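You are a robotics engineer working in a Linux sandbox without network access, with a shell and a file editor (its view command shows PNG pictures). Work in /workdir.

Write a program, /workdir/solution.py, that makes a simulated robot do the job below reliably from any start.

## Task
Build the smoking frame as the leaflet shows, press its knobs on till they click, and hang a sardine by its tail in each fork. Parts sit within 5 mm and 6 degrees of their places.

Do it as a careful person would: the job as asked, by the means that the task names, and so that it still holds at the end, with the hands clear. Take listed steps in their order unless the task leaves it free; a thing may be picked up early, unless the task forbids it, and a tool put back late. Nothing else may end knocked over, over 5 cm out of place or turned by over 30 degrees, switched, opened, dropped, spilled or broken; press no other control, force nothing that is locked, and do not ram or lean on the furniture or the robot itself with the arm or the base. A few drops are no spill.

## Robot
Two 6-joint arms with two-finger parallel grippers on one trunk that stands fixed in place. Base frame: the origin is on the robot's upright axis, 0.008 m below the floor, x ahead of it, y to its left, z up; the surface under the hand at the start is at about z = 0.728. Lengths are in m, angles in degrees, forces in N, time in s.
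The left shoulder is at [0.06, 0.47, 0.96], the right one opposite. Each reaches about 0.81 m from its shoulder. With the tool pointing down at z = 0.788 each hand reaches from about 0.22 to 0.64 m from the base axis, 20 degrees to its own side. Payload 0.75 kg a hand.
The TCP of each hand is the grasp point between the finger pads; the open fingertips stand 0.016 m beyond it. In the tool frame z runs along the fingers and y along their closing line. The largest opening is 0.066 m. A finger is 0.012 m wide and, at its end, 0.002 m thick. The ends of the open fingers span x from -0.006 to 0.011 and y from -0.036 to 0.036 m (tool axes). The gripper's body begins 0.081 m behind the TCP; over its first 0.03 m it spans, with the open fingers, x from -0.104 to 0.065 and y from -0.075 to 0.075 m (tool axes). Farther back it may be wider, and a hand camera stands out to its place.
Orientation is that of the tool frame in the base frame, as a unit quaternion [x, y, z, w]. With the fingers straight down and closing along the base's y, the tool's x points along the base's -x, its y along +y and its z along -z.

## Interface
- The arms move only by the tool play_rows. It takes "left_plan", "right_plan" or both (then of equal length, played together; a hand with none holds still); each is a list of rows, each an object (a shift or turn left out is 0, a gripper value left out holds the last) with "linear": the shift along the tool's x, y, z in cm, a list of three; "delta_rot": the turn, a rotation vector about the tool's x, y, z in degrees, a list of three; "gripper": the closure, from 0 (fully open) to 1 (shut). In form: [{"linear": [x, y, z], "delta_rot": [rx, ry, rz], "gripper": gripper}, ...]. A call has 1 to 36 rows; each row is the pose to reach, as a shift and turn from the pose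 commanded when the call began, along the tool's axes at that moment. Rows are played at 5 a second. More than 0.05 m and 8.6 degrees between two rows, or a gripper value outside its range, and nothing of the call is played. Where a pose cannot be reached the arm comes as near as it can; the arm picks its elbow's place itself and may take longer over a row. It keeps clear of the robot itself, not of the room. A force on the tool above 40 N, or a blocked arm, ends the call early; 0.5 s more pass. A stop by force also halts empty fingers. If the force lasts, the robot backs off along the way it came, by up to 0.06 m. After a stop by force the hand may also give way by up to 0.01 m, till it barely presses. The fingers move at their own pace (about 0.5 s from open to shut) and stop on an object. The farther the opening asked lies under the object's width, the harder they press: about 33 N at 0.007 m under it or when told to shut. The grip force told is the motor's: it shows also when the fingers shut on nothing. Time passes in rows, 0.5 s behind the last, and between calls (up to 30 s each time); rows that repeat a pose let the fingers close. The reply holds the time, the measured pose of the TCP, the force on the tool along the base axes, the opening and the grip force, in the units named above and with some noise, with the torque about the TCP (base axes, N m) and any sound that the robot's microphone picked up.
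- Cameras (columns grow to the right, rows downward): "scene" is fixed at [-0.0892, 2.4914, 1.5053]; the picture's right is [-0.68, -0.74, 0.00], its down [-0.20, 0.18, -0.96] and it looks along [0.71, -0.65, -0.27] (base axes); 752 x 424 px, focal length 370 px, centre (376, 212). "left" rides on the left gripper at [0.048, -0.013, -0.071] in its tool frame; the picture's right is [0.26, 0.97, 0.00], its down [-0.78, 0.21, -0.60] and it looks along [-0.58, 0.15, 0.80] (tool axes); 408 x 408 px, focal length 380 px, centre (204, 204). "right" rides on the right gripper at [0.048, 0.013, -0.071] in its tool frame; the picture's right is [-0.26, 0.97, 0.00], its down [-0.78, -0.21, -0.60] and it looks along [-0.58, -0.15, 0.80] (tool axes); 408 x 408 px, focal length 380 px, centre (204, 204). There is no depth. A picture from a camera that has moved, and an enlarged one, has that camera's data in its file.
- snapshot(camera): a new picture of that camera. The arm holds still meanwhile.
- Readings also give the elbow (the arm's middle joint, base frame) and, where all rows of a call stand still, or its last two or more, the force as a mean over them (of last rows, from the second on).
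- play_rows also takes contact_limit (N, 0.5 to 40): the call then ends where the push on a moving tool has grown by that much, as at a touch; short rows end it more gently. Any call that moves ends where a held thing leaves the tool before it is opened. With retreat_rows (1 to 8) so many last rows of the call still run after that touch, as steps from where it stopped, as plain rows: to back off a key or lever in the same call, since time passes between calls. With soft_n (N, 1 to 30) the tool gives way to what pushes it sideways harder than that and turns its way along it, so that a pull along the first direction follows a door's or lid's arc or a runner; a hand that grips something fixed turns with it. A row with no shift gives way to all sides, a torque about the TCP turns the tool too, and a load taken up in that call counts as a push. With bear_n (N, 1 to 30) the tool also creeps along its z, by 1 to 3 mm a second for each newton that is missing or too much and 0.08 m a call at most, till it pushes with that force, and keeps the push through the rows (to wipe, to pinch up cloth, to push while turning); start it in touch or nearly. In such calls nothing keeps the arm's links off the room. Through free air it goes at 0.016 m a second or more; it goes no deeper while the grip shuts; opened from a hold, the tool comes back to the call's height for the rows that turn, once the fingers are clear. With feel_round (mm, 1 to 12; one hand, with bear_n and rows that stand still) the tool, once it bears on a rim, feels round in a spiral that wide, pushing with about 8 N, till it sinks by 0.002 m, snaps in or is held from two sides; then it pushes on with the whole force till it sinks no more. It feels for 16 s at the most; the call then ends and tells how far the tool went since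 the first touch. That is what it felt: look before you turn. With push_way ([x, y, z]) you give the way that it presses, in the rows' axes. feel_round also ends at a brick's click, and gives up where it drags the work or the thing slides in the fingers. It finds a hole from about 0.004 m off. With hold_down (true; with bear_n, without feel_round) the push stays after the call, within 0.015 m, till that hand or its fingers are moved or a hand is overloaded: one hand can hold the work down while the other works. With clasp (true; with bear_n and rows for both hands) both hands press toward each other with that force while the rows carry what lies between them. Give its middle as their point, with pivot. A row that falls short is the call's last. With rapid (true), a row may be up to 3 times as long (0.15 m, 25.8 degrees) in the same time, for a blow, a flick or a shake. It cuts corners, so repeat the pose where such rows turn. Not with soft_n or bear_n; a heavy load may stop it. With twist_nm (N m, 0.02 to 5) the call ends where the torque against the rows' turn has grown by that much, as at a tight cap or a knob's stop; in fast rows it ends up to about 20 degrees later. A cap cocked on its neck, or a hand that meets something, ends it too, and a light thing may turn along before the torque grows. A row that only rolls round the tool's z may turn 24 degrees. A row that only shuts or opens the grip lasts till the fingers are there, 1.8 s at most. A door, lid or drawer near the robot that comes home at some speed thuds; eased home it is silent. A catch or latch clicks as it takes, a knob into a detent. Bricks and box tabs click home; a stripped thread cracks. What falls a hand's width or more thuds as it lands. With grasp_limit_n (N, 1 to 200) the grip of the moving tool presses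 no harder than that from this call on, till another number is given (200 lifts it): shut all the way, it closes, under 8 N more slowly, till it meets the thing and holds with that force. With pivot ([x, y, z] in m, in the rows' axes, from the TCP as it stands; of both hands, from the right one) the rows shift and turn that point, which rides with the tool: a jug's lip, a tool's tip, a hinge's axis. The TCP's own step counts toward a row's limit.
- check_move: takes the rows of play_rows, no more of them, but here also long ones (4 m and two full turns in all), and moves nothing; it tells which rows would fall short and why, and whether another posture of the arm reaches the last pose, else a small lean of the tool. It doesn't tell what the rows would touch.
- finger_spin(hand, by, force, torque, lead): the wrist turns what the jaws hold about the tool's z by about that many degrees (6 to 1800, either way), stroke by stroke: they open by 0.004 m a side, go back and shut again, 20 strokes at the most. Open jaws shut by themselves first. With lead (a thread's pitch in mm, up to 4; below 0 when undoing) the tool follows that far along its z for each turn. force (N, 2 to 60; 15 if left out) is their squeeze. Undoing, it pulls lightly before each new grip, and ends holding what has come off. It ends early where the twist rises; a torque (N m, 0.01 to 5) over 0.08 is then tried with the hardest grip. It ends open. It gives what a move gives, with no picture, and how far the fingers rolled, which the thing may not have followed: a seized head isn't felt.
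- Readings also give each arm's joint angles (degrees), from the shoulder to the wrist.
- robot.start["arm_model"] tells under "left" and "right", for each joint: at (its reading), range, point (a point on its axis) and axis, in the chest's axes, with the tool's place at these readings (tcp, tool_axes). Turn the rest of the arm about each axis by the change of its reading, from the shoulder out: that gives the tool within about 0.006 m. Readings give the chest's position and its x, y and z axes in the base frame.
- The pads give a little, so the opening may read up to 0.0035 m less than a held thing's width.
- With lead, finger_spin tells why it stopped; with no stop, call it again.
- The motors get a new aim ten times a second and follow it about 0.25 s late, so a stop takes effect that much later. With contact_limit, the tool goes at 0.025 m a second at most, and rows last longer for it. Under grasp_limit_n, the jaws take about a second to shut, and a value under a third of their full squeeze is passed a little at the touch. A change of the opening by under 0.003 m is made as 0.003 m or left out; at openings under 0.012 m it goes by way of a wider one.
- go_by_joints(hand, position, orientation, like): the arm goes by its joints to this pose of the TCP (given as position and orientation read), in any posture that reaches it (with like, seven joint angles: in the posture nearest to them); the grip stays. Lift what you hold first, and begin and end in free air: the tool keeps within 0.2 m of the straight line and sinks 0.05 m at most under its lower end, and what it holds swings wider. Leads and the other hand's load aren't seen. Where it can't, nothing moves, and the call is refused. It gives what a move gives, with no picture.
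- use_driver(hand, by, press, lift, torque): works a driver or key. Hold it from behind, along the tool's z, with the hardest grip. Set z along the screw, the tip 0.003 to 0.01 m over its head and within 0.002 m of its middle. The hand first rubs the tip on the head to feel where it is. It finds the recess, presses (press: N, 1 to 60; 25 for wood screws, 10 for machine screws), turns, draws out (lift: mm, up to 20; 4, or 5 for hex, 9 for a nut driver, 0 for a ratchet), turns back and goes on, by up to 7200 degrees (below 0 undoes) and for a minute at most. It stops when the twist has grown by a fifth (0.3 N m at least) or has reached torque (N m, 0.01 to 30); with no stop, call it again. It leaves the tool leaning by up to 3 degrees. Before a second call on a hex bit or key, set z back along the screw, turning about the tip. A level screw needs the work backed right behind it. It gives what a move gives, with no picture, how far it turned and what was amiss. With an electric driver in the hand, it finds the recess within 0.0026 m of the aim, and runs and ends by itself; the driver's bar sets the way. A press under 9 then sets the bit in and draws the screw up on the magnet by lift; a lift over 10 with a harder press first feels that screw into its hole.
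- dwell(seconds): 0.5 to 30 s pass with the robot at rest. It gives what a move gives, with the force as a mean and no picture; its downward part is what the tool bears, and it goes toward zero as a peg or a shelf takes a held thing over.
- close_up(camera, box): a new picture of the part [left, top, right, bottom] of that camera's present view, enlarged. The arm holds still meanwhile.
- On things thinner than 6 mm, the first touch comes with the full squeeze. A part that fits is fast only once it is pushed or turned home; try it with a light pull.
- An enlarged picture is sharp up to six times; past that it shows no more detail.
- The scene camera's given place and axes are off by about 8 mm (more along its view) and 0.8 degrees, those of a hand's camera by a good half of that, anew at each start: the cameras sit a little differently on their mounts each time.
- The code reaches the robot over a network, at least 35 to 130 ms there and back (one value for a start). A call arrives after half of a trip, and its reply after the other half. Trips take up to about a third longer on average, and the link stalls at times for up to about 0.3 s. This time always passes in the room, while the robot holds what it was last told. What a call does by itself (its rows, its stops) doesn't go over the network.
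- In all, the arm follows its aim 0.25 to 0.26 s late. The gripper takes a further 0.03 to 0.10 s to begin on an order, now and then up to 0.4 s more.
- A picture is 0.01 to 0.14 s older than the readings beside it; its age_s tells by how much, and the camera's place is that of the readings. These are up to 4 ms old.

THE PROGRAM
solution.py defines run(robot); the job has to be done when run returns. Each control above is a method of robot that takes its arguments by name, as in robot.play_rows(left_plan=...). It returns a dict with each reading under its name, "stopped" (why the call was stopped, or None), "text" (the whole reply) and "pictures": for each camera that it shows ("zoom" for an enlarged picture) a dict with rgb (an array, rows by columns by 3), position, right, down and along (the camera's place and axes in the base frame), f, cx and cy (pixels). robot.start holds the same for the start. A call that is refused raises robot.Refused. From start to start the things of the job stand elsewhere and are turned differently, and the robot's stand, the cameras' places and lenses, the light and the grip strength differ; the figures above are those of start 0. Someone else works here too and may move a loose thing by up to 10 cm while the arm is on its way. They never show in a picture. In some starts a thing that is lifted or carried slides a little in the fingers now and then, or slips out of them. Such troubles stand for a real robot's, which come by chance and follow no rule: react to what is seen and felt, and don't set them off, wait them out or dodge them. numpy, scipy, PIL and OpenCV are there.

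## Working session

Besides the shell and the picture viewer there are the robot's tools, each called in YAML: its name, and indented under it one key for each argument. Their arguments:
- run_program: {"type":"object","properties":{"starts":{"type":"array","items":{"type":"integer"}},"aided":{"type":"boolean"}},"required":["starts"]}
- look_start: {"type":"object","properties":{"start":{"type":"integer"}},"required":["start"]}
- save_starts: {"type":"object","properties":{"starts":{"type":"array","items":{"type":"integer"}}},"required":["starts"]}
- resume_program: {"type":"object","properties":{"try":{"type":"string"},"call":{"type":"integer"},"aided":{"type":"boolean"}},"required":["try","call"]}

Start 0 reads:
time_s: 0.0
left_position: [0.3589, 0.4512, 0.9762]
left_orientation: [0.001, 1.0, -0.001, -0.01]
left_wrist_force: [-0.2, -0.4, 0.5]
left_ft_torque: [-0.01, 0.0, -0.01]
left_width: 0.0659
left_grip_force: 0.1
left_joint angles: [3.5, -8.0, 0.0, 115.3, 0.2, 73.8, 3.4]
left_elbow: [0.0772, 0.469, 1.2651]
right_position: [0.2871, -0.0118, 1.0603]
right_orientation: [-0.004, 1.0, -0.011, -0.006]
right_wrist_force: [0.2, -0.7, -0.7]
right_ft_torque: [0.02, 0.0, 0.02]
right_width: 0.0659
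right_grip_force: 0.1
right_joint angles: [63.6, 38.9, 0.0, 30.9, 0.1, 111.6, 63.1]
right_elbow: [0.1639, -0.2602, 1.1561]
chest position: [-0.0, 0.0001, 0.9599]
chest axes: [[1.0, 0.0, 0.0], [0.0, 1.0, 0.0], [0.0, 0.0, 1.0]]
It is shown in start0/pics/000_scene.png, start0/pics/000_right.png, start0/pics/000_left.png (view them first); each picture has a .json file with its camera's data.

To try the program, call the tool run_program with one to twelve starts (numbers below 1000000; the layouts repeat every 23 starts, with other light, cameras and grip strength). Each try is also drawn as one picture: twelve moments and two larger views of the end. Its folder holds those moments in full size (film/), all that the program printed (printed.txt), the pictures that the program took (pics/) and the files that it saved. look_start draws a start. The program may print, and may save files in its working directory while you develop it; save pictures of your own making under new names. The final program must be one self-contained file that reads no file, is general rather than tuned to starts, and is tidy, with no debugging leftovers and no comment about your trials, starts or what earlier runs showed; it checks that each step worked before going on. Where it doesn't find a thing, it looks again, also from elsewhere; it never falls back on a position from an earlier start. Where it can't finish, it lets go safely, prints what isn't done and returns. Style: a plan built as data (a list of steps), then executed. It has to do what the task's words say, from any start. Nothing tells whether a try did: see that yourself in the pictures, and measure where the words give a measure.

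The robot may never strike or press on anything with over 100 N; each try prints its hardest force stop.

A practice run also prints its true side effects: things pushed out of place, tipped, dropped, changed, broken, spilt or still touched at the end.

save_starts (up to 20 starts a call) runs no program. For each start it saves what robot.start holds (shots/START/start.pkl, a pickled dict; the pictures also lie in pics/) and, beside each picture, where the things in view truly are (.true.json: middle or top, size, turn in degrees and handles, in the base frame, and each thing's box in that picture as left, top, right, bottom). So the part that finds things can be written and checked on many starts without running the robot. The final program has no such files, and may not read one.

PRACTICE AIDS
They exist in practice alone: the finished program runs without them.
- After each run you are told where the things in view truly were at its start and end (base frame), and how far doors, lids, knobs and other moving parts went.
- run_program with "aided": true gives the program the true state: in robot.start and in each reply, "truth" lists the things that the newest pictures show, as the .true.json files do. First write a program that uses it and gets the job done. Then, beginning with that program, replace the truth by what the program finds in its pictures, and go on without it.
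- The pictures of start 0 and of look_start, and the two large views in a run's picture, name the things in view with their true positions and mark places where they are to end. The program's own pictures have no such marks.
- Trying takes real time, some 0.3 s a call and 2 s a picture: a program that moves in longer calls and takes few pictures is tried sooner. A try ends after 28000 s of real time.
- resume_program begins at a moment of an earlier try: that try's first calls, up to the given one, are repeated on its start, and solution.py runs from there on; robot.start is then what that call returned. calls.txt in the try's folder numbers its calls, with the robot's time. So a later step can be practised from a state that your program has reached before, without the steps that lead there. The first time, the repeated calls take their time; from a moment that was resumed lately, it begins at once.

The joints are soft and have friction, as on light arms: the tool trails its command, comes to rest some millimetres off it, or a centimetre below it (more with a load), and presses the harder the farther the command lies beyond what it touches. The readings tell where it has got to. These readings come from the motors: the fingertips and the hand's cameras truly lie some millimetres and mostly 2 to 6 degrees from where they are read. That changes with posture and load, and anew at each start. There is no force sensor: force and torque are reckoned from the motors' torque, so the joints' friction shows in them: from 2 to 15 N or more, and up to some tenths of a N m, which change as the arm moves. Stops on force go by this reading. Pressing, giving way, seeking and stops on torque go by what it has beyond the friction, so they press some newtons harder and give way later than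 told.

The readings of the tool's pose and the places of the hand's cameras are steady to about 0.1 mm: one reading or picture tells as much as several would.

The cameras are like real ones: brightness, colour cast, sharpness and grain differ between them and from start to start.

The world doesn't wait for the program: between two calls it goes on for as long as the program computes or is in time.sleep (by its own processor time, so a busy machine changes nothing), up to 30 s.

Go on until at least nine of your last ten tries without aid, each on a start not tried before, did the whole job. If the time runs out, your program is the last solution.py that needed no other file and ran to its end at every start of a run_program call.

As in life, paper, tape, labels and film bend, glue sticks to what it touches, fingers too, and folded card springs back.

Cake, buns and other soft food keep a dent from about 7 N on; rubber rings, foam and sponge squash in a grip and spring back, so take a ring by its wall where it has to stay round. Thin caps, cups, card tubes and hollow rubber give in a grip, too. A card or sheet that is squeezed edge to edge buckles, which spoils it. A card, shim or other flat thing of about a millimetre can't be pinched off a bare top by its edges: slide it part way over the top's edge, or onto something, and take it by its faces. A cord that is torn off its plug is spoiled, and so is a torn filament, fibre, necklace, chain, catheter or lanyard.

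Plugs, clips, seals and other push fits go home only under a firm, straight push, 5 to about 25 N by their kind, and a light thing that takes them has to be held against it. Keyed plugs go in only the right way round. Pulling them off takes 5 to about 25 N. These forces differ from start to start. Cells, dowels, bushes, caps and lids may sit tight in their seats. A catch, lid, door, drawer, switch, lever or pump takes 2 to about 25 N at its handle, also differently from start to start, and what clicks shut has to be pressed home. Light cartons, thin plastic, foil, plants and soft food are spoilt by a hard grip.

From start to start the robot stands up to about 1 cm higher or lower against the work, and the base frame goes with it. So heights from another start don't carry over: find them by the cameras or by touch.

```bash
cd /workdir; ls -laR . | head -50; cat start0/pics/*.json; nproc; free -g; python3 -c "import cv2, scipy, numpy; print(cv2.__version__, scipy.__version__, numpy.__version__)"
```

```text
.:
total 16
drwxr-xr-x  4 agent agent 4096 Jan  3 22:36 .
drwxr-xr-x 22 root  root  4096 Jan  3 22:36 ..
drwxr-xr-x  2 agent agent 4096 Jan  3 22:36 pics
drwxr-xr-x  3 agent agent 4096 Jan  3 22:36 start0

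./pics:
total 8
drwxr-xr-x 2 agent agent 4096 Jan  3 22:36 .
drwxr-xr-x 4 agent agent 4096 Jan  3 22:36 ..

./start0:
total 12
drwxr-xr-x 3 agent agent 4096 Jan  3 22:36 .
drwxr-xr-x 4 agent agent 4096 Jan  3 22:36 ..
drwxr-xr-x 2 agent agent 4096 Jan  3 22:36 pics

./start0/pics:
total 1020
drwxr-xr-x 2 agent agent   4096 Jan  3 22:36 .
drwxr-xr-x 3 agent agent   4096 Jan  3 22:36 ..
-rw-r--r-- 1 agent agent    197 Jan  1  1970 000_left.json
-rw-r--r-- 1 agent agent 262777 Jan  1  1970 000_left.png
-rw-r--r-- 1 agent agent    198 Jan  1  1970 000_right.json
-rw-r--r-- 1 agent agent 249042 Jan  1  1970 000_right.png
-rw-r--r-- 1 agent agent    200 Jan  1  1970 000_scene.json
-rw-r--r-- 1 agent agent 504736 Jan  1  1970 000_scene.png
{"position": [0.3117, 0.4401, 1.0477], "right": [-0.2544, 0.9671, 0.0023], "down": [0.789, 0.2061, 0.5788], "along": [0.5593, 0.1491, -0.8154], "f": 379.7, "cx": 204.0, "cy": 204.0, "age_s": 0.064}{"position": [0.2411, 0.001, 1.1311], "right": [0.2483, 0.9684, -0.0262], "down": [0.7851, -0.1853, 0.591], "along": [0.5675, -0.1674, -0.8062], "f": 379.7, "cx": 204.0, "cy": 204.0, "age_s": 0.078}{"position": [-0.0892, 2.4914, 1.5053], "right": [-0.6751, -0.7377, 0.0], "down": [-0.2019, 0.1847, -0.9618], "along": [0.7096, -0.6493, -0.2736], "f": 370.5, "cx": 376.0, "cy": 212.0, "age_s": 0.084}2
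               total        used        free      shared  buff/cache   available
Mem:               3           0           3           0           0           3
Swap:              0           0           0
4.12.0 1.16.1 2.3.5
```

View /workdir/start0/pics/000_scene.png

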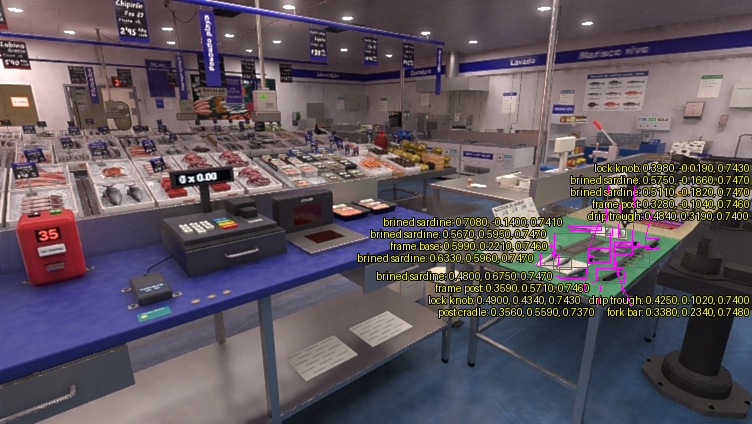

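View /workdir/start0/pics/000_right.png

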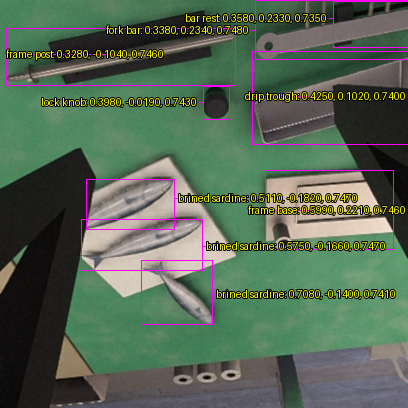

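View /workdir/start0/pics/000_left.png

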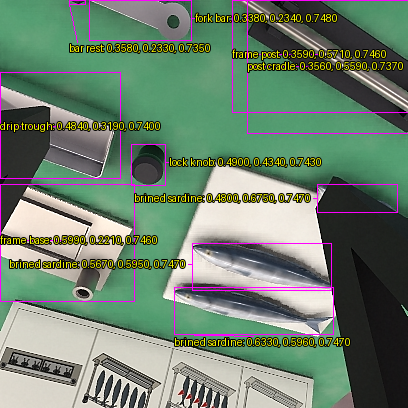

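save_starts:
  starts: [0,1,2,3,4,5,6,7,8,9,10,11]

```text
shots/0: start.pkl, pics/000_scene.true.json, pics/000_right.true.json, pics/000_left.true.json
shots/1: start.pkl, pics/000_scene.true.json, pics/000_right.true.json, pics/000_left.true.json
shots/2: start.pkl, pics/000_scene.true.json, pics/000_right.true.json, pics/000_left.true.json
shots/3: start.pkl, pics/000_scene.true.json, pics/000_right.true.json, pics/000_left.true.json
shots/4: start.pkl, pics/000_scene.true.json, pics/000_right.true.json, pics/000_left.true.json
shots/5: start.pkl, pics/000_scene.true.json, pics/000_right.true.json, pics/000_left.true.json
shots/6: start.pkl, pics/000_scene.true.json, pics/000_right.true.json, pics/000_left.true.json
shots/7: start.pkl, pics/000_scene.true.json, pics/000_right.true.json, pics/000_left.true.json
shots/8: start.pkl, pics/000_scene.true.json, pics/000_right.true.json, pics/000_left.true.json
shots/9: start.pkl, pics/000_scene.true.json, pics/000_right.true.json, pics/000_left.true.json
shots/10: start.pkl, pics/000_scene.true.json, pics/000_right.true.json, pics/000_left.true.json
shots/11: start.pkl, pics/000_scene.true.json, pics/000_right.true.json, pics/000_left.true.json
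```

look_start:
  start: 1

```text
time_s: 0.0
left_position: [0.3812, 0.2692, 0.9913]
left_orientation: [0.001, 1.0, 0.006, -0.01]
left_wrist_force: [0.0, -0.5, 0.0]
left_ft_torque: [-0.02, 0.05, 0.02]
left_width: 0.0659
left_grip_force: 0.1
left_joint angles: [32.0, 5.8, 0.0, 96.0, 0.0, 79.5, 31.9]
left_elbow: [0.136, 0.4219, 1.252]
right_position: [0.3278, -0.1299, 1.001]
right_orientation: [-0.002, 1.0, -0.009, -0.006]
right_wrist_force: [-0.4, 0.2, 0.4]
right_ft_torque: [-0.01, 0.02, 0.0]
right_width: 0.0659
right_grip_force: 0.0
right_joint angles: [51.8, 15.8, 0.0, 80.3, 0.0, 85.1, 51.5]
right_elbow: [0.1461, -0.3609, 1.2318]
chest position: [-0.0, -0.0, 0.9598]
chest axes: [[1.0, 0.0, 0.0], [0.0, 1.0, 0.0], [0.0, 0.0, 1.0]]
pictures: runs/002_start1/pics/000_scene.png, runs/002_start1/pics/000_right.png, runs/002_start1/pics/000_left.png
```

```bash
cd /workdir; ls -R shots/0 runs; cat shots/0/pics/000_scene.true.json; echo; cat shots/0/pics/000_left.true.json; echo; python3 -c "
import pickle
d=pickle.load(open('shots/0/start.pkl','rb'))
for k,v in d.items():
    if k=='pictures':
        for c,p in v.items(): print(c,{a:(b.shape if a=='rgb' else b) for a,b in p.items()})
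    else: print(k,repr(v))
"
```

```text
runs:
002_start1

runs/002_start1:
pics

runs/002_start1/pics:
000_left.json
000_left.png
000_right.json
000_right.png
000_scene.json
000_scene.png

shots/0:
pics
start.pkl

shots/0/pics:
000_left.json
000_left.png
000_left.true.json
000_right.json
000_right.png
000_right.true.json
000_scene.json
000_scene.png
000_scene.true.json
{"time_s": 0.0, "things": [{"name": "frame base", "centre": [0.599, 0.221, 0.746], "size": [0.42, 0.11, 0.037], "yaw": -98.0, "tilt": 0, "foot_top_z": [0.728, 0.765], "box": [554, 233, 610, 257]}, {"name": "frame post", "centre": [0.359, 0.571, 0.746], "size": [0.02, 0.02, 0.235], "yaw": -10.0, "tilt": 90, "foot_top_z": [0.734, 0.757], "box": [596, 268, 623, 281]}, {"name": "drip trough", "centre": [0.484, 0.319, 0.74], "size": [0.16, 0.054, 0.024], "yaw": -93.0, "tilt": 0, "foot_top_z": [0.728, 0.752], "box": [588, 248, 610, 262]}, {"name": "frame post", "centre": [0.328, -0.104, 0.746], "size": [0.02, 0.02, 0.235], "yaw": 177.0, "tilt": 90, "foot_top_z": [0.734, 0.757], "box": [645, 238, 659, 248]}, {"name": "drip trough", "centre": [0.425, 0.102, 0.74], "size": [0.16, 0.054, 0.024], "yaw": -86.0, "tilt": 0, "foot_top_z": [0.728, 0.752], "box": [614, 242, 632, 254]}, {"name": "fork bar", "centre": [0.338, 0.234, 0.748], "size": [0.404, 0.069, 0.011], "yaw": -93.0, "tilt": 0, "foot_top_z": [0.742, 0.753], "box": [614, 246, 649, 267]}, {"name": "brined sardine", "centre": [0.48, 0.675, 0.747], "size": [0.187, 0.036, 0.019], "yaw": 76.0, "tilt": 1, "foot_top_z": [0.735, 0.759], "box": [559, 267, 587, 278]}, {"name": "brined sardine", "centre": [0.567, 0.595, 0.747], "size": [0.187, 0.036, 0.019], "yaw": 88.0, "tilt": 1, "foot_top_z": [0.735, 0.759], "box": [553, 257, 571, 269]}, {"name": "brined sardine",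 "centre": [0.633, 0.596, 0.747], "size": [0.187, 0.036, 0.019], "yaw": 91.0, "tilt": 1, "foot_top_z": [0.735, 0.759], "box": [540, 253, 558, 265]}, {"name": "brined sardine", "centre": [0.511, -0.182, 0.747], "size": [0.187, 0.036, 0.019], "yaw": -72.0, "tilt": 1, "foot_top_z": [0.735, 0.759], "box": [618, 229, 625, 237]}, {"name": "brined sardine", "centre": [0.575, -0.166, 0.747], "size": [0.187, 0.036, 0.019], "yaw": -77.0, "tilt": 1, "foot_top_z": [0.735, 0.759], "box": [605, 227, 612, 235]}, {"name": "brined sardine", "centre": [0.708, -0.14, 0.741], "size": [0.187, 0.036, 0.019], "yaw": -165.0, "tilt": 4, "foot_top_z": [0.724, 0.757], "box": [569, 226, 601, 230]}, {"name": "lock knob", "centre": [0.49, 0.434, 0.743], "size": [0.028, 0.028, 0.031], "yaw": 166.0, "tilt": 0, "foot_top_z": [0.728, 0.759], "box": [587, 256, 593, 263]}, {"name": "lock knob", "centre": [0.398, -0.019, 0.743], "size": [0.028, 0.028, 0.031], "yaw": -99.0, "tilt": 0, "foot_top_z": [0.728, 0.759], "box": [632, 241, 638, 247]}, {"name": "post cradle", "centre": [0.356, 0.559, 0.737], "size": [0.16, 0.044, 0.018], "yaw": -100.0, "tilt": 0, "foot_top_z": [0.728, 0.746], "box": [601, 271, 624, 283]}, {"name": "bar rest", "centre": [0.358, 0.233, 0.735], "size": [0.248, 0.036, 0.014], "yaw": -93.0, "tilt": 0, "foot_top_z": [0.728, 0.742]}]}
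{"time_s": 0.0, "things": [{"name": "frame base", "centre": [0.599, 0.221, 0.746], "size": [0.42, 0.11, 0.037], "yaw": -98.0, "tilt": 0, "foot_top_z": [0.728, 0.765], "box": [0, 184, 134, 301]}, {"name": "frame post", "centre": [0.359, 0.571, 0.746], "size": [0.02, 0.02, 0.235], "yaw": -10.0, "tilt": 90, "foot_top_z": [0.734, 0.757], "box": [232, 0, 408, 112]}, {"name": "drip trough", "centre": [0.484, 0.319, 0.74], "size": [0.16, 0.054, 0.024], "yaw": -93.0, "tilt": 0, "foot_top_z": [0.728, 0.752], "box": [0, 72, 120, 178]}, {"name": "frame post", "centre": [0.328, -0.104, 0.746], "size": [0.02, 0.02, 0.235], "yaw": 177.0, "tilt": 90, "foot_top_z": [0.734, 0.757]}, {"name": "drip trough", "centre": [0.425, 0.102, 0.74], "size": [0.16, 0.054, 0.024], "yaw": -86.0, "tilt": 0, "foot_top_z": [0.728, 0.752]}, {"name": "fork bar", "centre": [0.338, 0.234, 0.748], "size": [0.404, 0.069, 0.011], "yaw": -93.0, "tilt": 0, "foot_top_z": [0.742, 0.753], "box": [89, 0, 191, 40]}, {"name": "brined sardine", "centre": [0.48, 0.675, 0.747], "size": [0.187, 0.036, 0.019], "yaw": 76.0, "tilt": 1, "foot_top_z": [0.735, 0.759], "box": [317, 184, 397, 212]}, {"name": "brined sardine", "centre": [0.567, 0.595, 0.747], "size": [0.187, 0.036, 0.019], "yaw": 88.0, "tilt": 1, "foot_top_z": [0.735, 0.759], "box": [192, 243, 331, 290]}, {"name": "brined sardine", "centre": [0.633, 0.596, 0.747], "size": [0.187, 0.036, 0.019], "yaw": 91.0, "tilt": 1, "foot_top_z": [0.735, 0.759], "box": [174, 287, 333, 334]}, {"name": "brined sardine", "centre": [0.511, -0.182, 0.747], "size": [0.187, 0.036, 0.019], "yaw": -72.0, "tilt": 1, "foot_top_z": [0.735, 0.759]}, {"name": "brined sardine", "centre": [0.575, -0.166, 0.747], "size": [0.187, 0.036, 0.019], "yaw": -77.0, "tilt": 1, "foot_top_z": [0.735, 0.759]},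 {"name": "brined sardine", "centre": [0.708, -0.14, 0.741], "size": [0.187, 0.036, 0.019], "yaw": -165.0, "tilt": 4, "foot_top_z": [0.724, 0.757]}, {"name": "lock knob", "centre": [0.49, 0.434, 0.743], "size": [0.028, 0.028, 0.031], "yaw": 166.0, "tilt": 0, "foot_top_z": [0.728, 0.759], "box": [131, 144, 165, 185]}, {"name": "lock knob", "centre": [0.398, -0.019, 0.743], "size": [0.028, 0.028, 0.031], "yaw": -99.0, "tilt": 0, "foot_top_z": [0.728, 0.759]}, {"name": "post cradle", "centre": [0.356, 0.559, 0.737], "size": [0.16, 0.044, 0.018], "yaw": -100.0, "tilt": 0, "foot_top_z": [0.728, 0.746], "box": [247, 0, 408, 133]}, {"name": "bar rest", "centre": [0.358, 0.233, 0.735], "size": [0.248, 0.036, 0.014], "yaw": -93.0, "tilt": 0, "foot_top_z": [0.728, 0.742], "box": [69, 0, 85, 4]}]}
stopped None
text 'time_s: 0.0\nleft_position: [0.3589, 0.4512, 0.9762]\nleft_orientation: [0.001, 1.0, -0.001, -0.01]\nleft_wrist_force: [-0.2, -0.4, 0.5]\nleft_ft_torque: [-0.01, 0.0, -0.01]\nleft_width: 0.0659\nleft_grip_force: 0.1\nleft_joint angles: [3.5, -8.0, 0.0, 115.3, 0.2, 73.8, 3.4]\nleft_elbow: [0.0772, 0.469, 1.2651]\nright_position: [0.2871, -0.0118, 1.0603]\nright_orientation: [-0.004, 1.0, -0.011, -0.006]\nright_wrist_force: [0.2, -0.7, -0.7]\nright_ft_torque: [0.02, 0.0, 0.02]\nright_width: 0.0659\nright_grip_force: 0.1\nright_joint angles: [63.6, 38.9, 0.0, 30.9, 0.1, 111.6, 63.1]\nright_elbow: [0.1639, -0.2602, 1.1561]\nchest position: [-0.0, 0.0001, 0.9599]\nchest axes: [[1.0, 0.0, 0.0], [0.0, 1.0, 0.0], [0.0, 0.0, 1.0]]'
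time_s 0.0
left_position [0.3589, 0.4512, 0.9762]
left_orientation [0.001, 1.0, -0.001, -0.01]
left_wrist_force [-0.2, -0.4, 0.5]
left_ft_torque [-0.01, 0.0, -0.01]
left_width 0.0659
left_grip_force 0.1
left_joint angles [3.5, -8.0, 0.0, 115.3, 0.2, 73.8, 3.4]
left_elbow [0.0772, 0.469, 1.2651]
right_position [0.2871, -0.0118, 1.0603]
right_orientation [-0.004, 1.0, -0.011, -0.006]
right_wrist_force [0.2, -0.7, -0.7]
right_ft_torque [0.02, 0.0, 0.02]
right_width 0.0659
right_grip_force 0.1
right_joint angles [63.6, 38.9, 0.0, 30.9, 0.1, 111.6, 63.1]
right_elbow [0.1639, -0.2602, 1.1561]
chest position [-0.0, 0.0001, 0.9599]
chest axes [[1.0, 0.0, 0.0], [0.0, 1.0, 0.0], [0.0, 0.0, 1.0]]
scene {'position': array([-0.0892,  2.4914,  1.5053]), 'right': array([-0.6751, -0.7377,  0.    ]), 'down': array([-0.2019,  0.1847, -0.9618]), 'along': array([ 0.7096, -0.6493, -0.2736]), 'f': 370.5, 'cx': 376.0, 'cy': 212.0, 'age_s': 0.084, 'rgb': (424, 752, 3)}
right {'position': array([2.4110e-01, 1.0000e-03, 1.1311e+00]), 'right': array([ 0.2483,  0.9684, -0.0262]), 'down': array([ 0.7851, -0.1853,  0.591 ]), 'along': array([ 0.5675, -0.1674, -0.8062]), 'f': 379.7, 'cx': 204.0, 'cy': 204.0, 'age_s': 0.078, 'rgb': (408, 408, 3)}
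left {'position': array([0.3117, 0.4401, 1.0477]), 'right': array([-0.2544,  0.9671,  0.0023]), 'down': array([0.789 , 0.2061, 0.5788]), 'along': array([ 0.5593,  0.1491, -0.8154]), 'f': 379.7, 'cx': 204.0, 'cy': 204.0, 'age_s': 0.064, 'rgb': (408, 408, 3)}
arm_model {'left': {'at': [3.53, -7.97, 0.01, 115.34, 0.15, 73.85, 3.37], 'range': [[-175.0, 175.0], [-104.0, 70.0], [0.0, 0.0], [2.0, 178.0], [-175.0, 175.0], [-105.0, 126.0], [-175.0, 175.0]], 'point': [[0.06, 0.47, -0.048], [0.06, 0.47, 0.0], [0.06, 0.47, 0.0], [0.0774, 0.4689, 0.3054], [0.2679, 0.4572, 0.2457], [0.3631, 0.4513, 0.2158], [0.3609, 0.4512, 0.1111]], 'axis': [[0.0, 0.0, -1.0], [0.0616, 0.9981, 0.0], [0.0, 0.0, 0.0], [0.0616, 0.9981, 0.0], [-0.9526, 0.0588, 0.2985], [0.0608, 0.9981, -0.0026], [0.0213, 0.0013, 0.9998]], 'slides': [False, False, False, False, False, False, False], 'tcp': [0.3589, 0.4511, 0.0161], 'tool_axes': [[-0.9998, 0.0012, 0.0205], [0.0012, 1.0, -0.0013], [-0.0205, -0.0013, -0.9998]]}, 'right': {'at': [63.6, 38.86, 0.0, 30.92, 0.1, 111.64, 63.12], 'range': [[-175.0, 175.0], [-104.0, 70.0], [0.0, 0.0], [2.0, 178.0], [-175.0, 175.0], [-105.0, 126.0], [-175.0, 175.0]], 'point': [[0.06, -0.47, -0.0481], [0.06, -0.47, 0.0], [0.06, -0.47, 0.0], [0.1643, -0.2599, 0.1963], [0.2478, -0.0918, 0.2654], [0.2895, -0.0077, 0.3], [0.2882, -0.01, 0.1953]], 'axis': [[0.0, 0.0, 1.0], [-0.8957, 0.4447, 0.0], [0.0, 0.0, 0.0], [-0.8957, 0.4447, 0.0], [0.4173, 0.8405, 0.3457], [-0.896, 0.4441, 0.0016], [-0.0124, -0.0214, -0.9997]], 'slides': [False, False, False, False, False, False, False], 'tcp': [0.2871, -0.012, 0.1003], 'tool_axes': [[-0.9999, -0.008, 0.0118], [-0.0082, 0.9997, -0.0213], [-0.0117, -0.0214, -0.9997]]}}
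```

View /workdir/runs/002_start1/pics/000_scene.png

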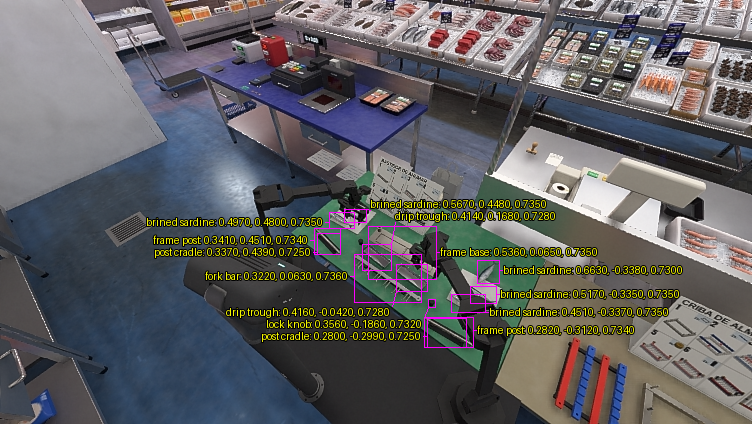

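View /workdir/runs/002_start1/pics/000_left.png

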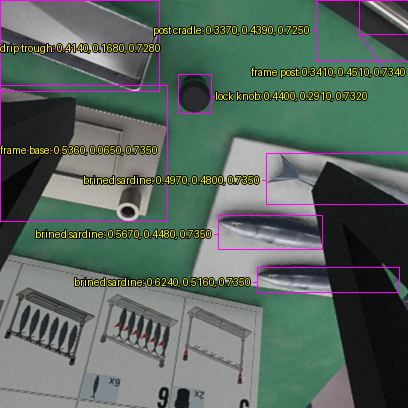

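View /workdir/runs/002_start1/pics/000_right.png

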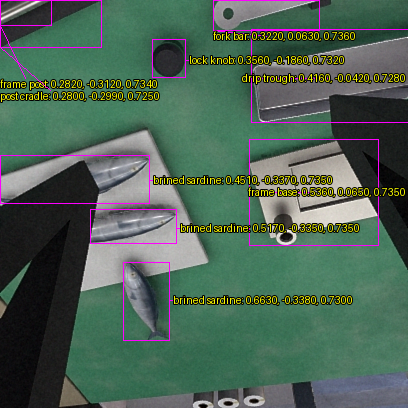

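save_starts:
  starts: [12,13,14,15,16,17,18,19,20,21,22]

```text
shots/12: start.pkl, pics/000_scene.true.json, pics/000_right.true.json, pics/000_left.true.json
shots/13: start.pkl, pics/000_scene.true.json, pics/000_right.true.json, pics/000_left.true.json
shots/14: start.pkl, pics/000_scene.true.json, pics/000_right.true.json, pics/000_left.true.json
shots/15: start.pkl, pics/000_scene.true.json, pics/000_right.true.json, pics/000_left.true.json
shots/16: start.pkl, pics/000_scene.true.json, pics/000_right.true.json, pics/000_left.true.json
shots/17: start.pkl, pics/000_scene.true.json, pics/000_right.true.json, pics/000_left.true.json
shots/18: start.pkl, pics/000_scene.true.json, pics/000_right.true.json, pics/000_left.true.json
shots/19: start.pkl, pics/000_scene.true.json, pics/000_right.true.json, pics/000_left.true.json
shots/20: start.pkl, pics/000_scene.true.json, pics/000_right.true.json, pics/000_left.true.json
shots/21: start.pkl, pics/000_scene.true.json, pics/000_right.true.json, pics/000_left.true.json
shots/22: start.pkl, pics/000_scene.true.json, pics/000_right.true.json, pics/000_left.true.json
```

```bash
cd /workdir; cat > tab.py <<'E'
import json,pickle,glob
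for s in range(23):
    th={}
    for c in ['scene','left','right']:
        for t in json.load(open(f'shots/{s}/pics/000_{c}.true.json'))['things']:
            th[(t['name'],tuple(t['centre']))]=t
    d=pickle.load(open(f'shots/{s}/start.pkl','rb'))
    print('---',s,'L',d['left_position'],'R',d['right_position'],'cam',d['pictures']['scene']['position'],d['pictures']['scene']['f'],d['pictures']['left']['f'],d['pictures']['right']['f'],d['pictures']['scene']['rgb'].shape,d['pictures']['left']['rgb'].shape)
    by={}
    for (n,c),t in th.items(): by.setdefault(n,[]).append(t)
    for n,l in by.items():
        print('  ',n,l[0]['size'] if s==0 else '',' | '.join(f"{t['centre'][0]:.3f},{t['centre'][1]:.3f},{t['centre'][2]:.3f} {t['yaw']:.0f}"+(f" t{t['tilt']}" if t['tilt'] not in(0,1,90) else '') for t in l))
E
python3 tab.py
```

```text
--- 0 L [0.3589, 0.4512, 0.9762] R [0.2871, -0.0118, 1.0603] cam [-0.0892  2.4914  1.5053] 370.5 379.7 379.7 (424, 752, 3) (408, 408, 3)
   frame base [0.42, 0.11, 0.037] 0.599,0.221,0.746 -98
   frame post [0.02, 0.02, 0.235] 0.359,0.571,0.746 -10 | 0.328,-0.104,0.746 177
   drip trough [0.16, 0.054, 0.024] 0.484,0.319,0.740 -93 | 0.425,0.102,0.740 -86
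   fork bar [0.404, 0.069, 0.011] 0.338,0.234,0.748 -93
   brined sardine [0.187, 0.036, 0.019] 0.480,0.675,0.747 76 | 0.567,0.595,0.747 88 | 0.633,0.596,0.747 91 | 0.511,-0.182,0.747 -72 | 0.575,-0.166,0.747 -77 | 0.708,-0.140,0.741 -165 t4
   lock knob [0.028, 0.028, 0.031] 0.490,0.434,0.743 166 | 0.398,-0.019,0.743 -99
   post cradle [0.16, 0.044, 0.018] 0.356,0.559,0.737 -100
   bar rest [0.248, 0.036, 0.014] 0.358,0.233,0.735 -93
--- 1 L [0.3812, 0.2692, 0.9913] R [0.3278, -0.1299, 1.001] cam [-0.2161 -0.3048  1.9539] 272.8 379.7 379.7 (424, 752, 3) (408, 408, 3)
   frame base  0.536,0.065,0.735 -90
   frame post  0.341,0.451,0.734 -12 | 0.282,-0.312,0.734 -176
   drip trough  0.414,0.168,0.728 -97 | 0.416,-0.042,0.728 -96
   fork bar  0.322,0.063,0.736 -92
   brined sardine  0.497,0.480,0.735 -93 | 0.567,0.448,0.735 90 | 0.624,0.516,0.735 96 | 0.451,-0.337,0.735 -85 | 0.517,-0.335,0.735 -90 | 0.663,-0.338,0.730 -11 t7
   lock knob  0.440,0.291,0.732 -58 | 0.356,-0.186,0.732 -174
   post cradle  0.337,0.439,0.725 -102 | 0.280,-0.299,0.725 -86
--- 2 L [0.4173, 0.3327, 0.9766] R [0.2857, -0.0351, 1.0489] cam [-0.1345  0.0044  1.4813] 345.6 379.7 379.7 (424, 752, 3) (408, 408, 3)
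   frame base  0.553,0.124,0.743 97
   frame post  0.315,0.501,0.742 -11 | 0.318,-0.201,0.742 175
   drip trough  0.418,0.230,0.736 -88 | 0.421,0.048,0.736 -93
   fork bar  0.327,0.139,0.744 -91
   brined sardine  0.472,0.502,0.743 76 | 0.540,0.485,0.743 85 | 0.606,0.482,0.743 88 | 0.481,-0.295,0.743 -98 | 0.569,-0.287,0.743 98 | 0.666,-0.267,0.738 96 t36
   lock knob  0.385,0.398,0.740 -82 | 0.383,-0.100,0.740 -102
   post cradle  0.312,0.489,0.733 -101
   brining board  0.540,0.484,0.729 -93
--- 3 L [0.3343, 0.1147, 0.9901] R [0.3991, -0.2793, 1.0262] cam [-0.415  -1.4613  1.4661] 582.5 379.7 379.7 (424, 752, 3) (408, 408, 3)
   frame base  0.572,-0.054,0.741 -92
   frame post  0.363,0.309,0.740 -8 | 0.316,-0.387,0.740 -171
   drip trough  0.456,0.053,0.734 -88 | 0.437,-0.167,0.734 78
   fork bar  0.346,-0.051,0.742 -93
   brined sardine  0.514,0.316,0.741 79 | 0.578,0.301,0.741 74 | 0.642,0.285,0.741 77 | 0.463,-0.401,0.741 -92 | 0.601,-0.433,0.741 104 | 0.742,-0.388,0.731 -75
   lock knob  0.415,0.223,0.738 -92 | 0.393,-0.318,0.738 147
   bar rest  0.367,-0.052,0.729 -93
   post cradle  0.360,0.297,0.731 -98
--- 4 L [0.346, 0.0684, 0.9649] R [0.4391, -0.3451, 1.0031] cam [-0.1617  2.0459  1.6831] 334.7 379.7 379.7 (424, 752, 3) (408, 408, 3)
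   frame base  0.535,-0.071,0.738 -96
   frame post  0.354,0.329,0.737 -5
   drip trough  0.440,0.065,0.732 -93 | 0.409,-0.166,0.732 -95
   fork bar  0.328,-0.034,0.739 -96
   brined sardine  0.501,0.308,0.739 95 | 0.567,0.310,0.739 90 | 0.652,0.325,0.739 -110 | 0.414,-0.473,0.739 -124 | 0.516,-0.425,0.739 -100 | 0.633,-0.400,0.731 84 t19
   lock knob  0.397,0.229,0.735 -90
   bar rest  0.349,-0.037,0.727 -96
   brining board  0.517,-0.424,0.725 -98
   post cradle  0.276,-0.372,0.729 -95 | 0.351,0.316,0.729 -95
--- 5 L [0.3857, 0.159, 0.9756] R [0.3857, -0.1548, 0.9549] cam [-0.022   2.4477  1.2965] 367.5 379.7 379.7 (424, 752, 3) (408, 408, 3)
   frame base  0.501,0.022,0.730 77
   frame post  0.279,0.390,0.729 -6
   drip trough  0.362,0.146,0.723 -96 | 0.353,-0.066,0.723 -93
   fork bar  0.269,0.046,0.731 -93
   brined sardine  0.419,0.370,0.730 92 | 0.490,0.419,0.730 -92 | 0.551,0.369,0.730 90 | 0.445,-0.371,0.730 -75 | 0.510,-0.357,0.730 -80 | 0.590,-0.373,0.730 105
   lock knob  0.339,0.378,0.727 -82
   post cradle  0.255,-0.298,0.720 -92 | 0.277,0.378,0.720 -96
   brining board  0.510,-0.355,0.716 -78 | 0.485,0.368,0.716 -91
--- 6 L [0.3964, 0.1291, 0.9562] R [0.3562, -0.2175, 1.0016] cam [-0.1869 -0.3839  1.9845] 275.7 379.7 379.7 (424, 752, 3) (408, 408, 3)
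   frame base  0.574,0.001,0.744 -87
   frame post  0.311,0.379,0.743 7 | 0.361,-0.384,0.743 -170
   drip trough  0.446,0.126,0.737 -100 | 0.460,-0.114,0.737 -82
   fork bar  0.343,-0.001,0.745 -88
   brined sardine  0.472,0.335,0.745 98 | 0.538,0.340,0.745 93 | 0.604,0.346,0.745 96 | 0.547,-0.389,0.745 -73 | 0.611,-0.374,0.745 -78 | 0.766,-0.384,0.739 -14 t8
   lock knob  0.385,0.304,0.741 -68 | 0.420,-0.283,0.741 -151
   bar rest  0.364,-0.001,0.732 -88
   post cradle  0.358,-0.372,0.734 -80
--- 7 L [0.2828, 0.0604, 1.0481] R [0.4247, -0.4096, 0.9844] cam [-0.4885 -0.588   2.1996] 365.8 379.7 379.7 (424, 752, 3) (408, 408, 3)
   frame base  0.480,-0.091,0.730 -83
   frame post  0.225,0.276,0.729 4 | 0.263,-0.458,0.729 -171
   drip trough  0.344,0.064,0.723 -87 | 0.359,-0.203,0.723 -90
   fork bar  0.253,-0.084,0.731 -89
   brined sardine  0.408,0.281,0.731 101 | 0.474,0.290,0.731 96 | 0.539,0.299,0.731 99 | 0.436,-0.515,0.731 119 | 0.495,-0.466,0.731 -75 | 0.559,-0.446,0.731 -72
   lock knob  0.318,0.259,0.727 -87 | 0.319,-0.321,0.727 -100
   brining board  0.495,-0.464,0.716 -73
   post cradle  0.260,-0.446,0.720 -81
--- 8 L [0.3344, 0.1136, 0.9744] R [0.3128, -0.1657, 1.0589] cam [-0.1346  0.0016  1.481 ] 301.5 379.7 379.7 (424, 752, 3) (408, 408, 3)
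   frame base  0.570,-0.057,0.742 -88
   frame post  0.338,0.296,0.741 3 | 0.294,-0.376,0.741 175
   drip trough  0.441,0.068,0.735 -85 | 0.429,-0.213,0.735 -104
   fork bar  0.324,-0.043,0.743 -92
   brined sardine  0.488,0.344,0.742 86 | 0.544,0.284,0.742 82 | 0.630,0.301,0.742 78 | 0.488,-0.429,0.742 -93 | 0.554,-0.436,0.742 -98 | 0.620,-0.443,0.742 -95
   lock knob  0.401,0.248,0.739 -108 | 0.415,-0.393,0.739 -121
   bar rest  0.345,-0.043,0.730 -92
   post cradle  0.337,0.284,0.732 -87
--- 9 L [0.3394, 0.097, 1.0365] R [0.4315, -0.2651, 0.9596] cam [-0.2534 -0.6258  2.2577] 352.5 379.7 379.7 (424, 752, 3) (408, 408, 3)
   frame base  0.627,-0.082,0.737 -88
   frame post  0.399,0.301,0.736 -13 | 0.324,-0.412,0.736 -176
   drip trough  0.508,0.024,0.730 -98 | 0.448,-0.165,0.730 -99
   fork bar  0.374,-0.058,0.738 -96
   brined sardine  0.577,0.291,0.737 87 | 0.643,0.284,0.737 82 | 0.708,0.277,0.737 85 | 0.538,-0.431,0.737 -93 | 0.604,-0.438,0.737 -98 | 0.715,-0.519,0.732 -140 t10
   lock knob  0.493,0.166,0.734 -59 | 0.451,-0.393,0.734 -70
   post cradle  0.322,-0.399,0.727 -86
   bar rest  0.394,-0.060,0.725 -96
--- 10 L [0.2854, -0.0274, 0.9333] R [0.3702, -0.3942, 1.0061] cam [-0.505  -0.9129  1.7458] 457.7 379.7 379.7 (424, 752, 3) (408, 408, 3)
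   frame base  0.614,-0.213,0.746 -87
   frame post  0.356,0.129,0.745 6 | 0.380,-0.582,0.745 -179
   drip trough  0.492,-0.130,0.740 -93 | 0.494,-0.345,0.740 78
   fork bar  0.391,-0.212,0.747 -89
   brined sardine  0.551,0.134,0.747 91 | 0.617,0.132,0.747 86 | 0.683,0.130,0.747 89 | 0.612,-0.598,0.747 -71 | 0.675,-0.579,0.747 -76 | 0.790,-0.508,0.741 -144 t6
   lock knob  0.480,0.043,0.743 -37 | 0.490,-0.490,0.743 -107
   post cradle  0.356,0.117,0.737 -84
   bar rest  0.412,-0.212,0.735 -89
--- 11 L [0.3844, 0.1621, 0.9525] R [0.3167, -0.1562, 1.0194] cam [-1.1464 -1.277   2.1264] 582.5 379.7 379.7 (424, 752, 3) (408, 408, 3)
   frame base  0.458,0.032,0.736 -89
   drip trough  0.336,0.095,0.729 -87 | 0.624,-0.043,0.729 84
   brined sardine  0.344,0.402,0.736 84 | 0.409,0.392,0.736 79 | 0.474,0.433,0.736 78 | 0.460,-0.381,0.736 -67 | 0.522,-0.358,0.736 -72 | 0.644,-0.297,0.730 -133 t4
   lock knob  0.297,0.206,0.733 90 | 0.356,-0.078,0.733 -128
   brining board  0.409,0.390,0.722 -99 | 0.521,-0.357,0.722 -70
   leaflet  0.691,0.351,0.850 -98
--- 12 L [0.3959, 0.1306, 0.9606] R [0.4515, -0.2808, 0.9795] cam [-0.2451 -0.5463  2.33  ] 329.9 379.7 379.7 (424, 752, 3) (408, 408, 3)
   frame base  0.543,-0.019,0.733 -96
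   frame post  0.336,0.375,0.732 -1 | 0.249,-0.354,0.732 172
   drip trough  0.406,0.123,0.726 -91 | 0.399,-0.146,0.726 -105
   fork bar  0.307,0.001,0.734 -94
   brined sardine  0.505,0.346,0.733 83 | 0.570,0.335,0.733 78 | 0.635,0.323,0.733 81 | 0.385,-0.426,0.733 96 | 0.476,-0.376,0.733 -100 | 0.679,-0.391,0.723 -133
   lock knob  0.396,0.314,0.730 -135 | 0.336,-0.263,0.730 -72
   brining board  0.476,-0.375,0.719 -98
   bar rest  0.327,0.000,0.721 -94
--- 13 L [0.3157, 0.159, 1.0358] R [0.3642, -0.2025, 0.9671] cam [-0.3091  2.5569  1.4588] 465.8 379.7 379.7 (424, 752, 3) (408, 408, 3)
   frame base  0.508,-0.005,0.735 -97
   frame post  0.303,0.389,0.734 -9 | 0.330,-0.403,0.734 -177
   drip trough  0.379,0.165,0.728 -92 | 0.391,-0.077,0.728 -92
   fork bar  0.268,0.031,0.736 -96
   brined sardine  0.441,0.362,0.735 87 | 0.507,0.355,0.735 82 | 0.623,0.392,0.728 -102 t20 | 0.439,-0.335,0.735 -93 | 0.505,-0.342,0.735 -98 | 0.641,-0.349,0.728 -151 t3
   lock knob  0.366,0.321,0.732 -136 | 0.357,-0.246,0.732 103
   post cradle  0.328,-0.391,0.725 -87
   brining board  0.505,-0.341,0.721 -96
--- 14 L [0.4459, 0.2583, 0.9866] R [0.3393, -0.0951, 1.0169] cam [-0.038  -0.7481  2.2246] 332.8 379.7 379.7 (424, 752, 3) (408, 408, 3)
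   frame base  0.551,0.086,0.740 -92
   frame post  0.338,0.459,0.740 -3 | 0.333,-0.301,0.740 -172
   drip trough  0.432,0.190,0.734 -99 | 0.418,-0.035,0.734 -86
   fork bar  0.324,0.100,0.742 -93
   brined sardine  0.496,0.458,0.741 95 | 0.562,0.460,0.741 90 | 0.628,0.463,0.741 93 | 0.469,-0.308,0.741 95 | 0.555,-0.272,0.741 -97 | 0.682,-0.319,0.736 39 t9
   lock knob  0.409,-0.166,0.737 74
   bar rest  0.345,0.099,0.729 -93
   post cradle  0.336,0.446,0.731 -93
   brining board  0.562,0.459,0.727 -88
--- 15 L [0.3367, 0.1083, 1.0476] R [0.4525, -0.2544, 0.9636] cam [-1.024   2.1921  2.3327] 567.4 379.7 379.7 (424, 752, 3) (408, 408, 3)
   frame base  0.532,-0.014,0.737 -83
   frame post  0.285,0.334,0.736 6 | 0.324,-0.399,0.736 -171
   drip trough  0.412,0.073,0.731 -87 | 0.412,-0.129,0.731 -95
   fork bar  0.312,-0.020,0.738 -87
   brined sardine  0.404,0.338,0.738 94 | 0.492,0.339,0.738 88 | 0.603,0.351,0.730 91 t21 | 0.467,-0.359,0.738 -84 | 0.533,-0.356,0.738 -89 | 0.748,-0.313,0.728 116
   lock knob  0.349,0.241,0.734 -95 | 0.381,-0.273,0.734 -119
   brining board  0.533,-0.354,0.724 -87
   post cradle  0.321,-0.386,0.728 -81
--- 16 L [0.3332, 0.1156, 1.0325] R [0.3742, -0.1843, 0.9732] cam [ 0.0216 -1.3471  2.289 ] 424.6 379.7 379.7 (424, 752, 3) (408, 408, 3)
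   frame base  0.545,-0.012,0.729 -85
   frame post  0.279,0.288,0.728 7 | 0.361,-0.431,0.728 -179
   drip trough  0.407,0.051,0.723 -72 | 0.439,-0.141,0.723 -79
   fork bar  0.319,-0.043,0.730 -84
   brined sardine  0.434,0.316,0.730 100 | 0.500,0.325,0.730 95 | 0.578,0.360,0.730 115 | 0.593,-0.381,0.730 -78 | 0.658,-0.371,0.730 -83 | 0.772,-0.397,0.727 79 t17
   lock knob  0.362,0.234,0.726 68 | 0.408,-0.295,0.726 -102
   bar rest  0.339,-0.041,0.718 -84
   post cradle  0.360,-0.418,0.720 -89
--- 17 L [0.3976, 0.4187, 0.966] R [0.2864, 0.0002, 0.9954] cam [-0.1012 -0.2061  1.9065] 278.2 379.7 379.7 (424, 752, 3) (408, 408, 3)
   frame base  0.563,0.274,0.746 -79
   frame post  0.300,0.641,0.745 -5 | 0.330,-0.081,0.745 174
   drip trough  0.419,0.403,0.739 -87 | 0.422,0.181,0.739 -93
   fork bar  0.325,0.278,0.747 -89
   brined sardine  0.440,0.724,0.738 91 t10 | 0.644,0.690,0.747 -89 | 0.497,-0.077,0.747 -88 | 0.562,-0.078,0.747 -93 | 0.704,-0.127,0.741 -27 t7
   lock knob  0.426,0.594,0.743 -71 | 0.422,0.004,0.743 179
   post cradle  0.330,-0.069,0.736 -96 | 0.298,0.629,0.736 -95
   bar rest  0.345,0.278,0.734 -89
--- 18 L [0.2998, 0.4644, 1.0283] R [0.2838, 0.031, 0.9364] cam [-0.2536 -0.7198  1.5207] 480.6 379.7 379.7 (424, 752, 3) (408, 408, 3)
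   frame base  0.622,0.290,0.747 -179
   frame post  0.244,0.722,0.747 -11 | 0.272,-0.023,0.747 -175
   drip trough  0.386,0.478,0.741 -97 | 0.358,0.232,0.741 -92
   fork bar  0.246,0.336,0.749 -85
   brined sardine  0.344,0.756,0.748 -91 | 0.413,0.768,0.748 94 | 0.523,0.754,0.741 101 t28 | 0.454,-0.084,0.748 -78 | 0.488,0.013,0.748 -78 | 0.624,-0.025,0.741 129 t3
   lock knob  0.298,0.572,0.744 -108 | 0.327,0.076,0.744 -104
   post cradle  0.270,-0.010,0.738 -85
   brining board  0.488,0.015,0.734 -76
--- 19 L [0.3917, 0.1436, 0.9435] R [0.3173, -0.1548, 1.034] cam [-0.2006  2.2898  1.5362] 343.0 379.7 379.7 (424, 752, 3) (408, 408, 3)
   frame base  0.476,0.039,0.731 -91
   frame post  0.246,0.377,0.730 6 | 0.266,-0.306,0.730 175
   drip trough  0.353,0.160,0.724 -91 | 0.358,-0.092,0.724 -87
   fork bar  0.265,0.038,0.732 -90
   brined sardine  0.399,0.404,0.731 89 | 0.465,0.400,0.731 84 | 0.580,0.333,0.721 -95 | 0.425,-0.394,0.731 -130 | 0.543,-0.336,0.731 -103 | 0.633,-0.337,0.731 -124
   lock knob  0.322,0.311,0.728 118 | 0.391,-0.248,0.728 -64
   post cradle  0.246,0.365,0.721 -84 | 0.266,-0.293,0.721 -95
--- 20 L [0.3289, 0.1295, 0.9887] R [0.385, -0.1587, 0.9661] cam [-0.03    2.0001  1.966 ] 348.1 379.7 379.7 (424, 752, 3) (408, 408, 3)
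   frame base  0.594,-0.024,0.738 -101
   frame post  0.372,0.345,0.738 -12 | 0.324,-0.349,0.738 -172
   drip trough  0.459,0.082,0.732 -93 | 0.447,-0.101,0.732 -106
   fork bar  0.358,-0.001,0.740 -96
   brined sardine  0.512,0.394,0.739 76 | 0.575,0.375,0.739 71 | 0.710,0.421,0.729 77 | 0.425,-0.387,0.739 -97 | 0.490,-0.398,0.739 -102 | 0.748,-0.329,0.729 54
   lock knob  0.442,0.227,0.735 42 | 0.429,-0.236,0.735 -158
   bar rest  0.379,-0.003,0.727 -96
   post cradle  0.321,-0.336,0.729 -82
--- 21 L [0.375, 0.1845, 0.9582] R [0.3934, -0.1328, 0.9431] cam [-0.5059 -0.3284  2.1931] 370.1 379.7 379.7 (424, 752, 3) (408, 408, 3)
   frame base  0.572,0.034,0.732 81
   frame post  0.358,0.403,0.731 -1 | 0.249,-0.285,0.731 174
   drip trough  0.448,0.182,0.726 -93 | 0.420,-0.030,0.726 -88
   fork bar  0.316,0.053,0.733 -97
   brined sardine  0.507,0.410,0.733 82 | 0.572,0.397,0.733 77 | 0.636,0.384,0.733 80 | 0.453,-0.282,0.733 -106 | 0.536,-0.334,0.733 -109 | 0.696,-0.353,0.726 -14 t6
   lock knob  0.421,0.374,0.729 -110 | 0.323,-0.209,0.729 169
   bar rest  0.337,0.050,0.721 -97
   post cradle  0.249,-0.273,0.723 -96
--- 22 L [0.3476, 0.0582, 0.9757] R [0.3694, -0.3104, 0.9948] cam [-0.0813 -0.8198  2.2865] 321.3 379.7 379.7 (424, 752, 3) (408, 408, 3)
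   frame base  0.675,-0.181,0.736 -19
   frame post  0.334,0.340,0.736 -11 | 0.267,-0.428,0.736 172
   drip trough  0.461,0.080,0.730 -175 | 0.405,-0.170,0.730 -102
   fork bar  0.308,-0.038,0.738 -96
   brined sardine  0.569,0.261,0.737 85 | 0.635,0.257,0.737 88 | 0.403,-0.417,0.737 -96 | 0.468,-0.427,0.737 -101 | 0.638,-0.430,0.727 87
   lock knob  0.401,0.268,0.733 -68 | 0.343,-0.306,0.733 -92
   bar rest  0.328,-0.040,0.725 -96
   post cradle  0.268,-0.415,0.727 -98
   brining board  0.468,-0.426,0.723 -99
```

```bash
cd /workdir; mkdir -p my; python3 -c "
import pickle,numpy as np,cv2
ims=[]
for s in range(24):
    d=pickle.load(open(f'shots/{s%23}/start.pkl','rb'))
    im=cv2.resize(d['pictures']['scene']['rgb'],(500,282)).copy()
    cv2.putText(im,str(s),(5,25),0,1,(255,255,0),2)
    ims.append(im)
m=np.vstack([np.hstack(ims[i*4:i*4+4]) for i in range(6)])
cv2.imwrite('my/scenes.png',m[...,::-1])
"
```

```text
(no output)
```

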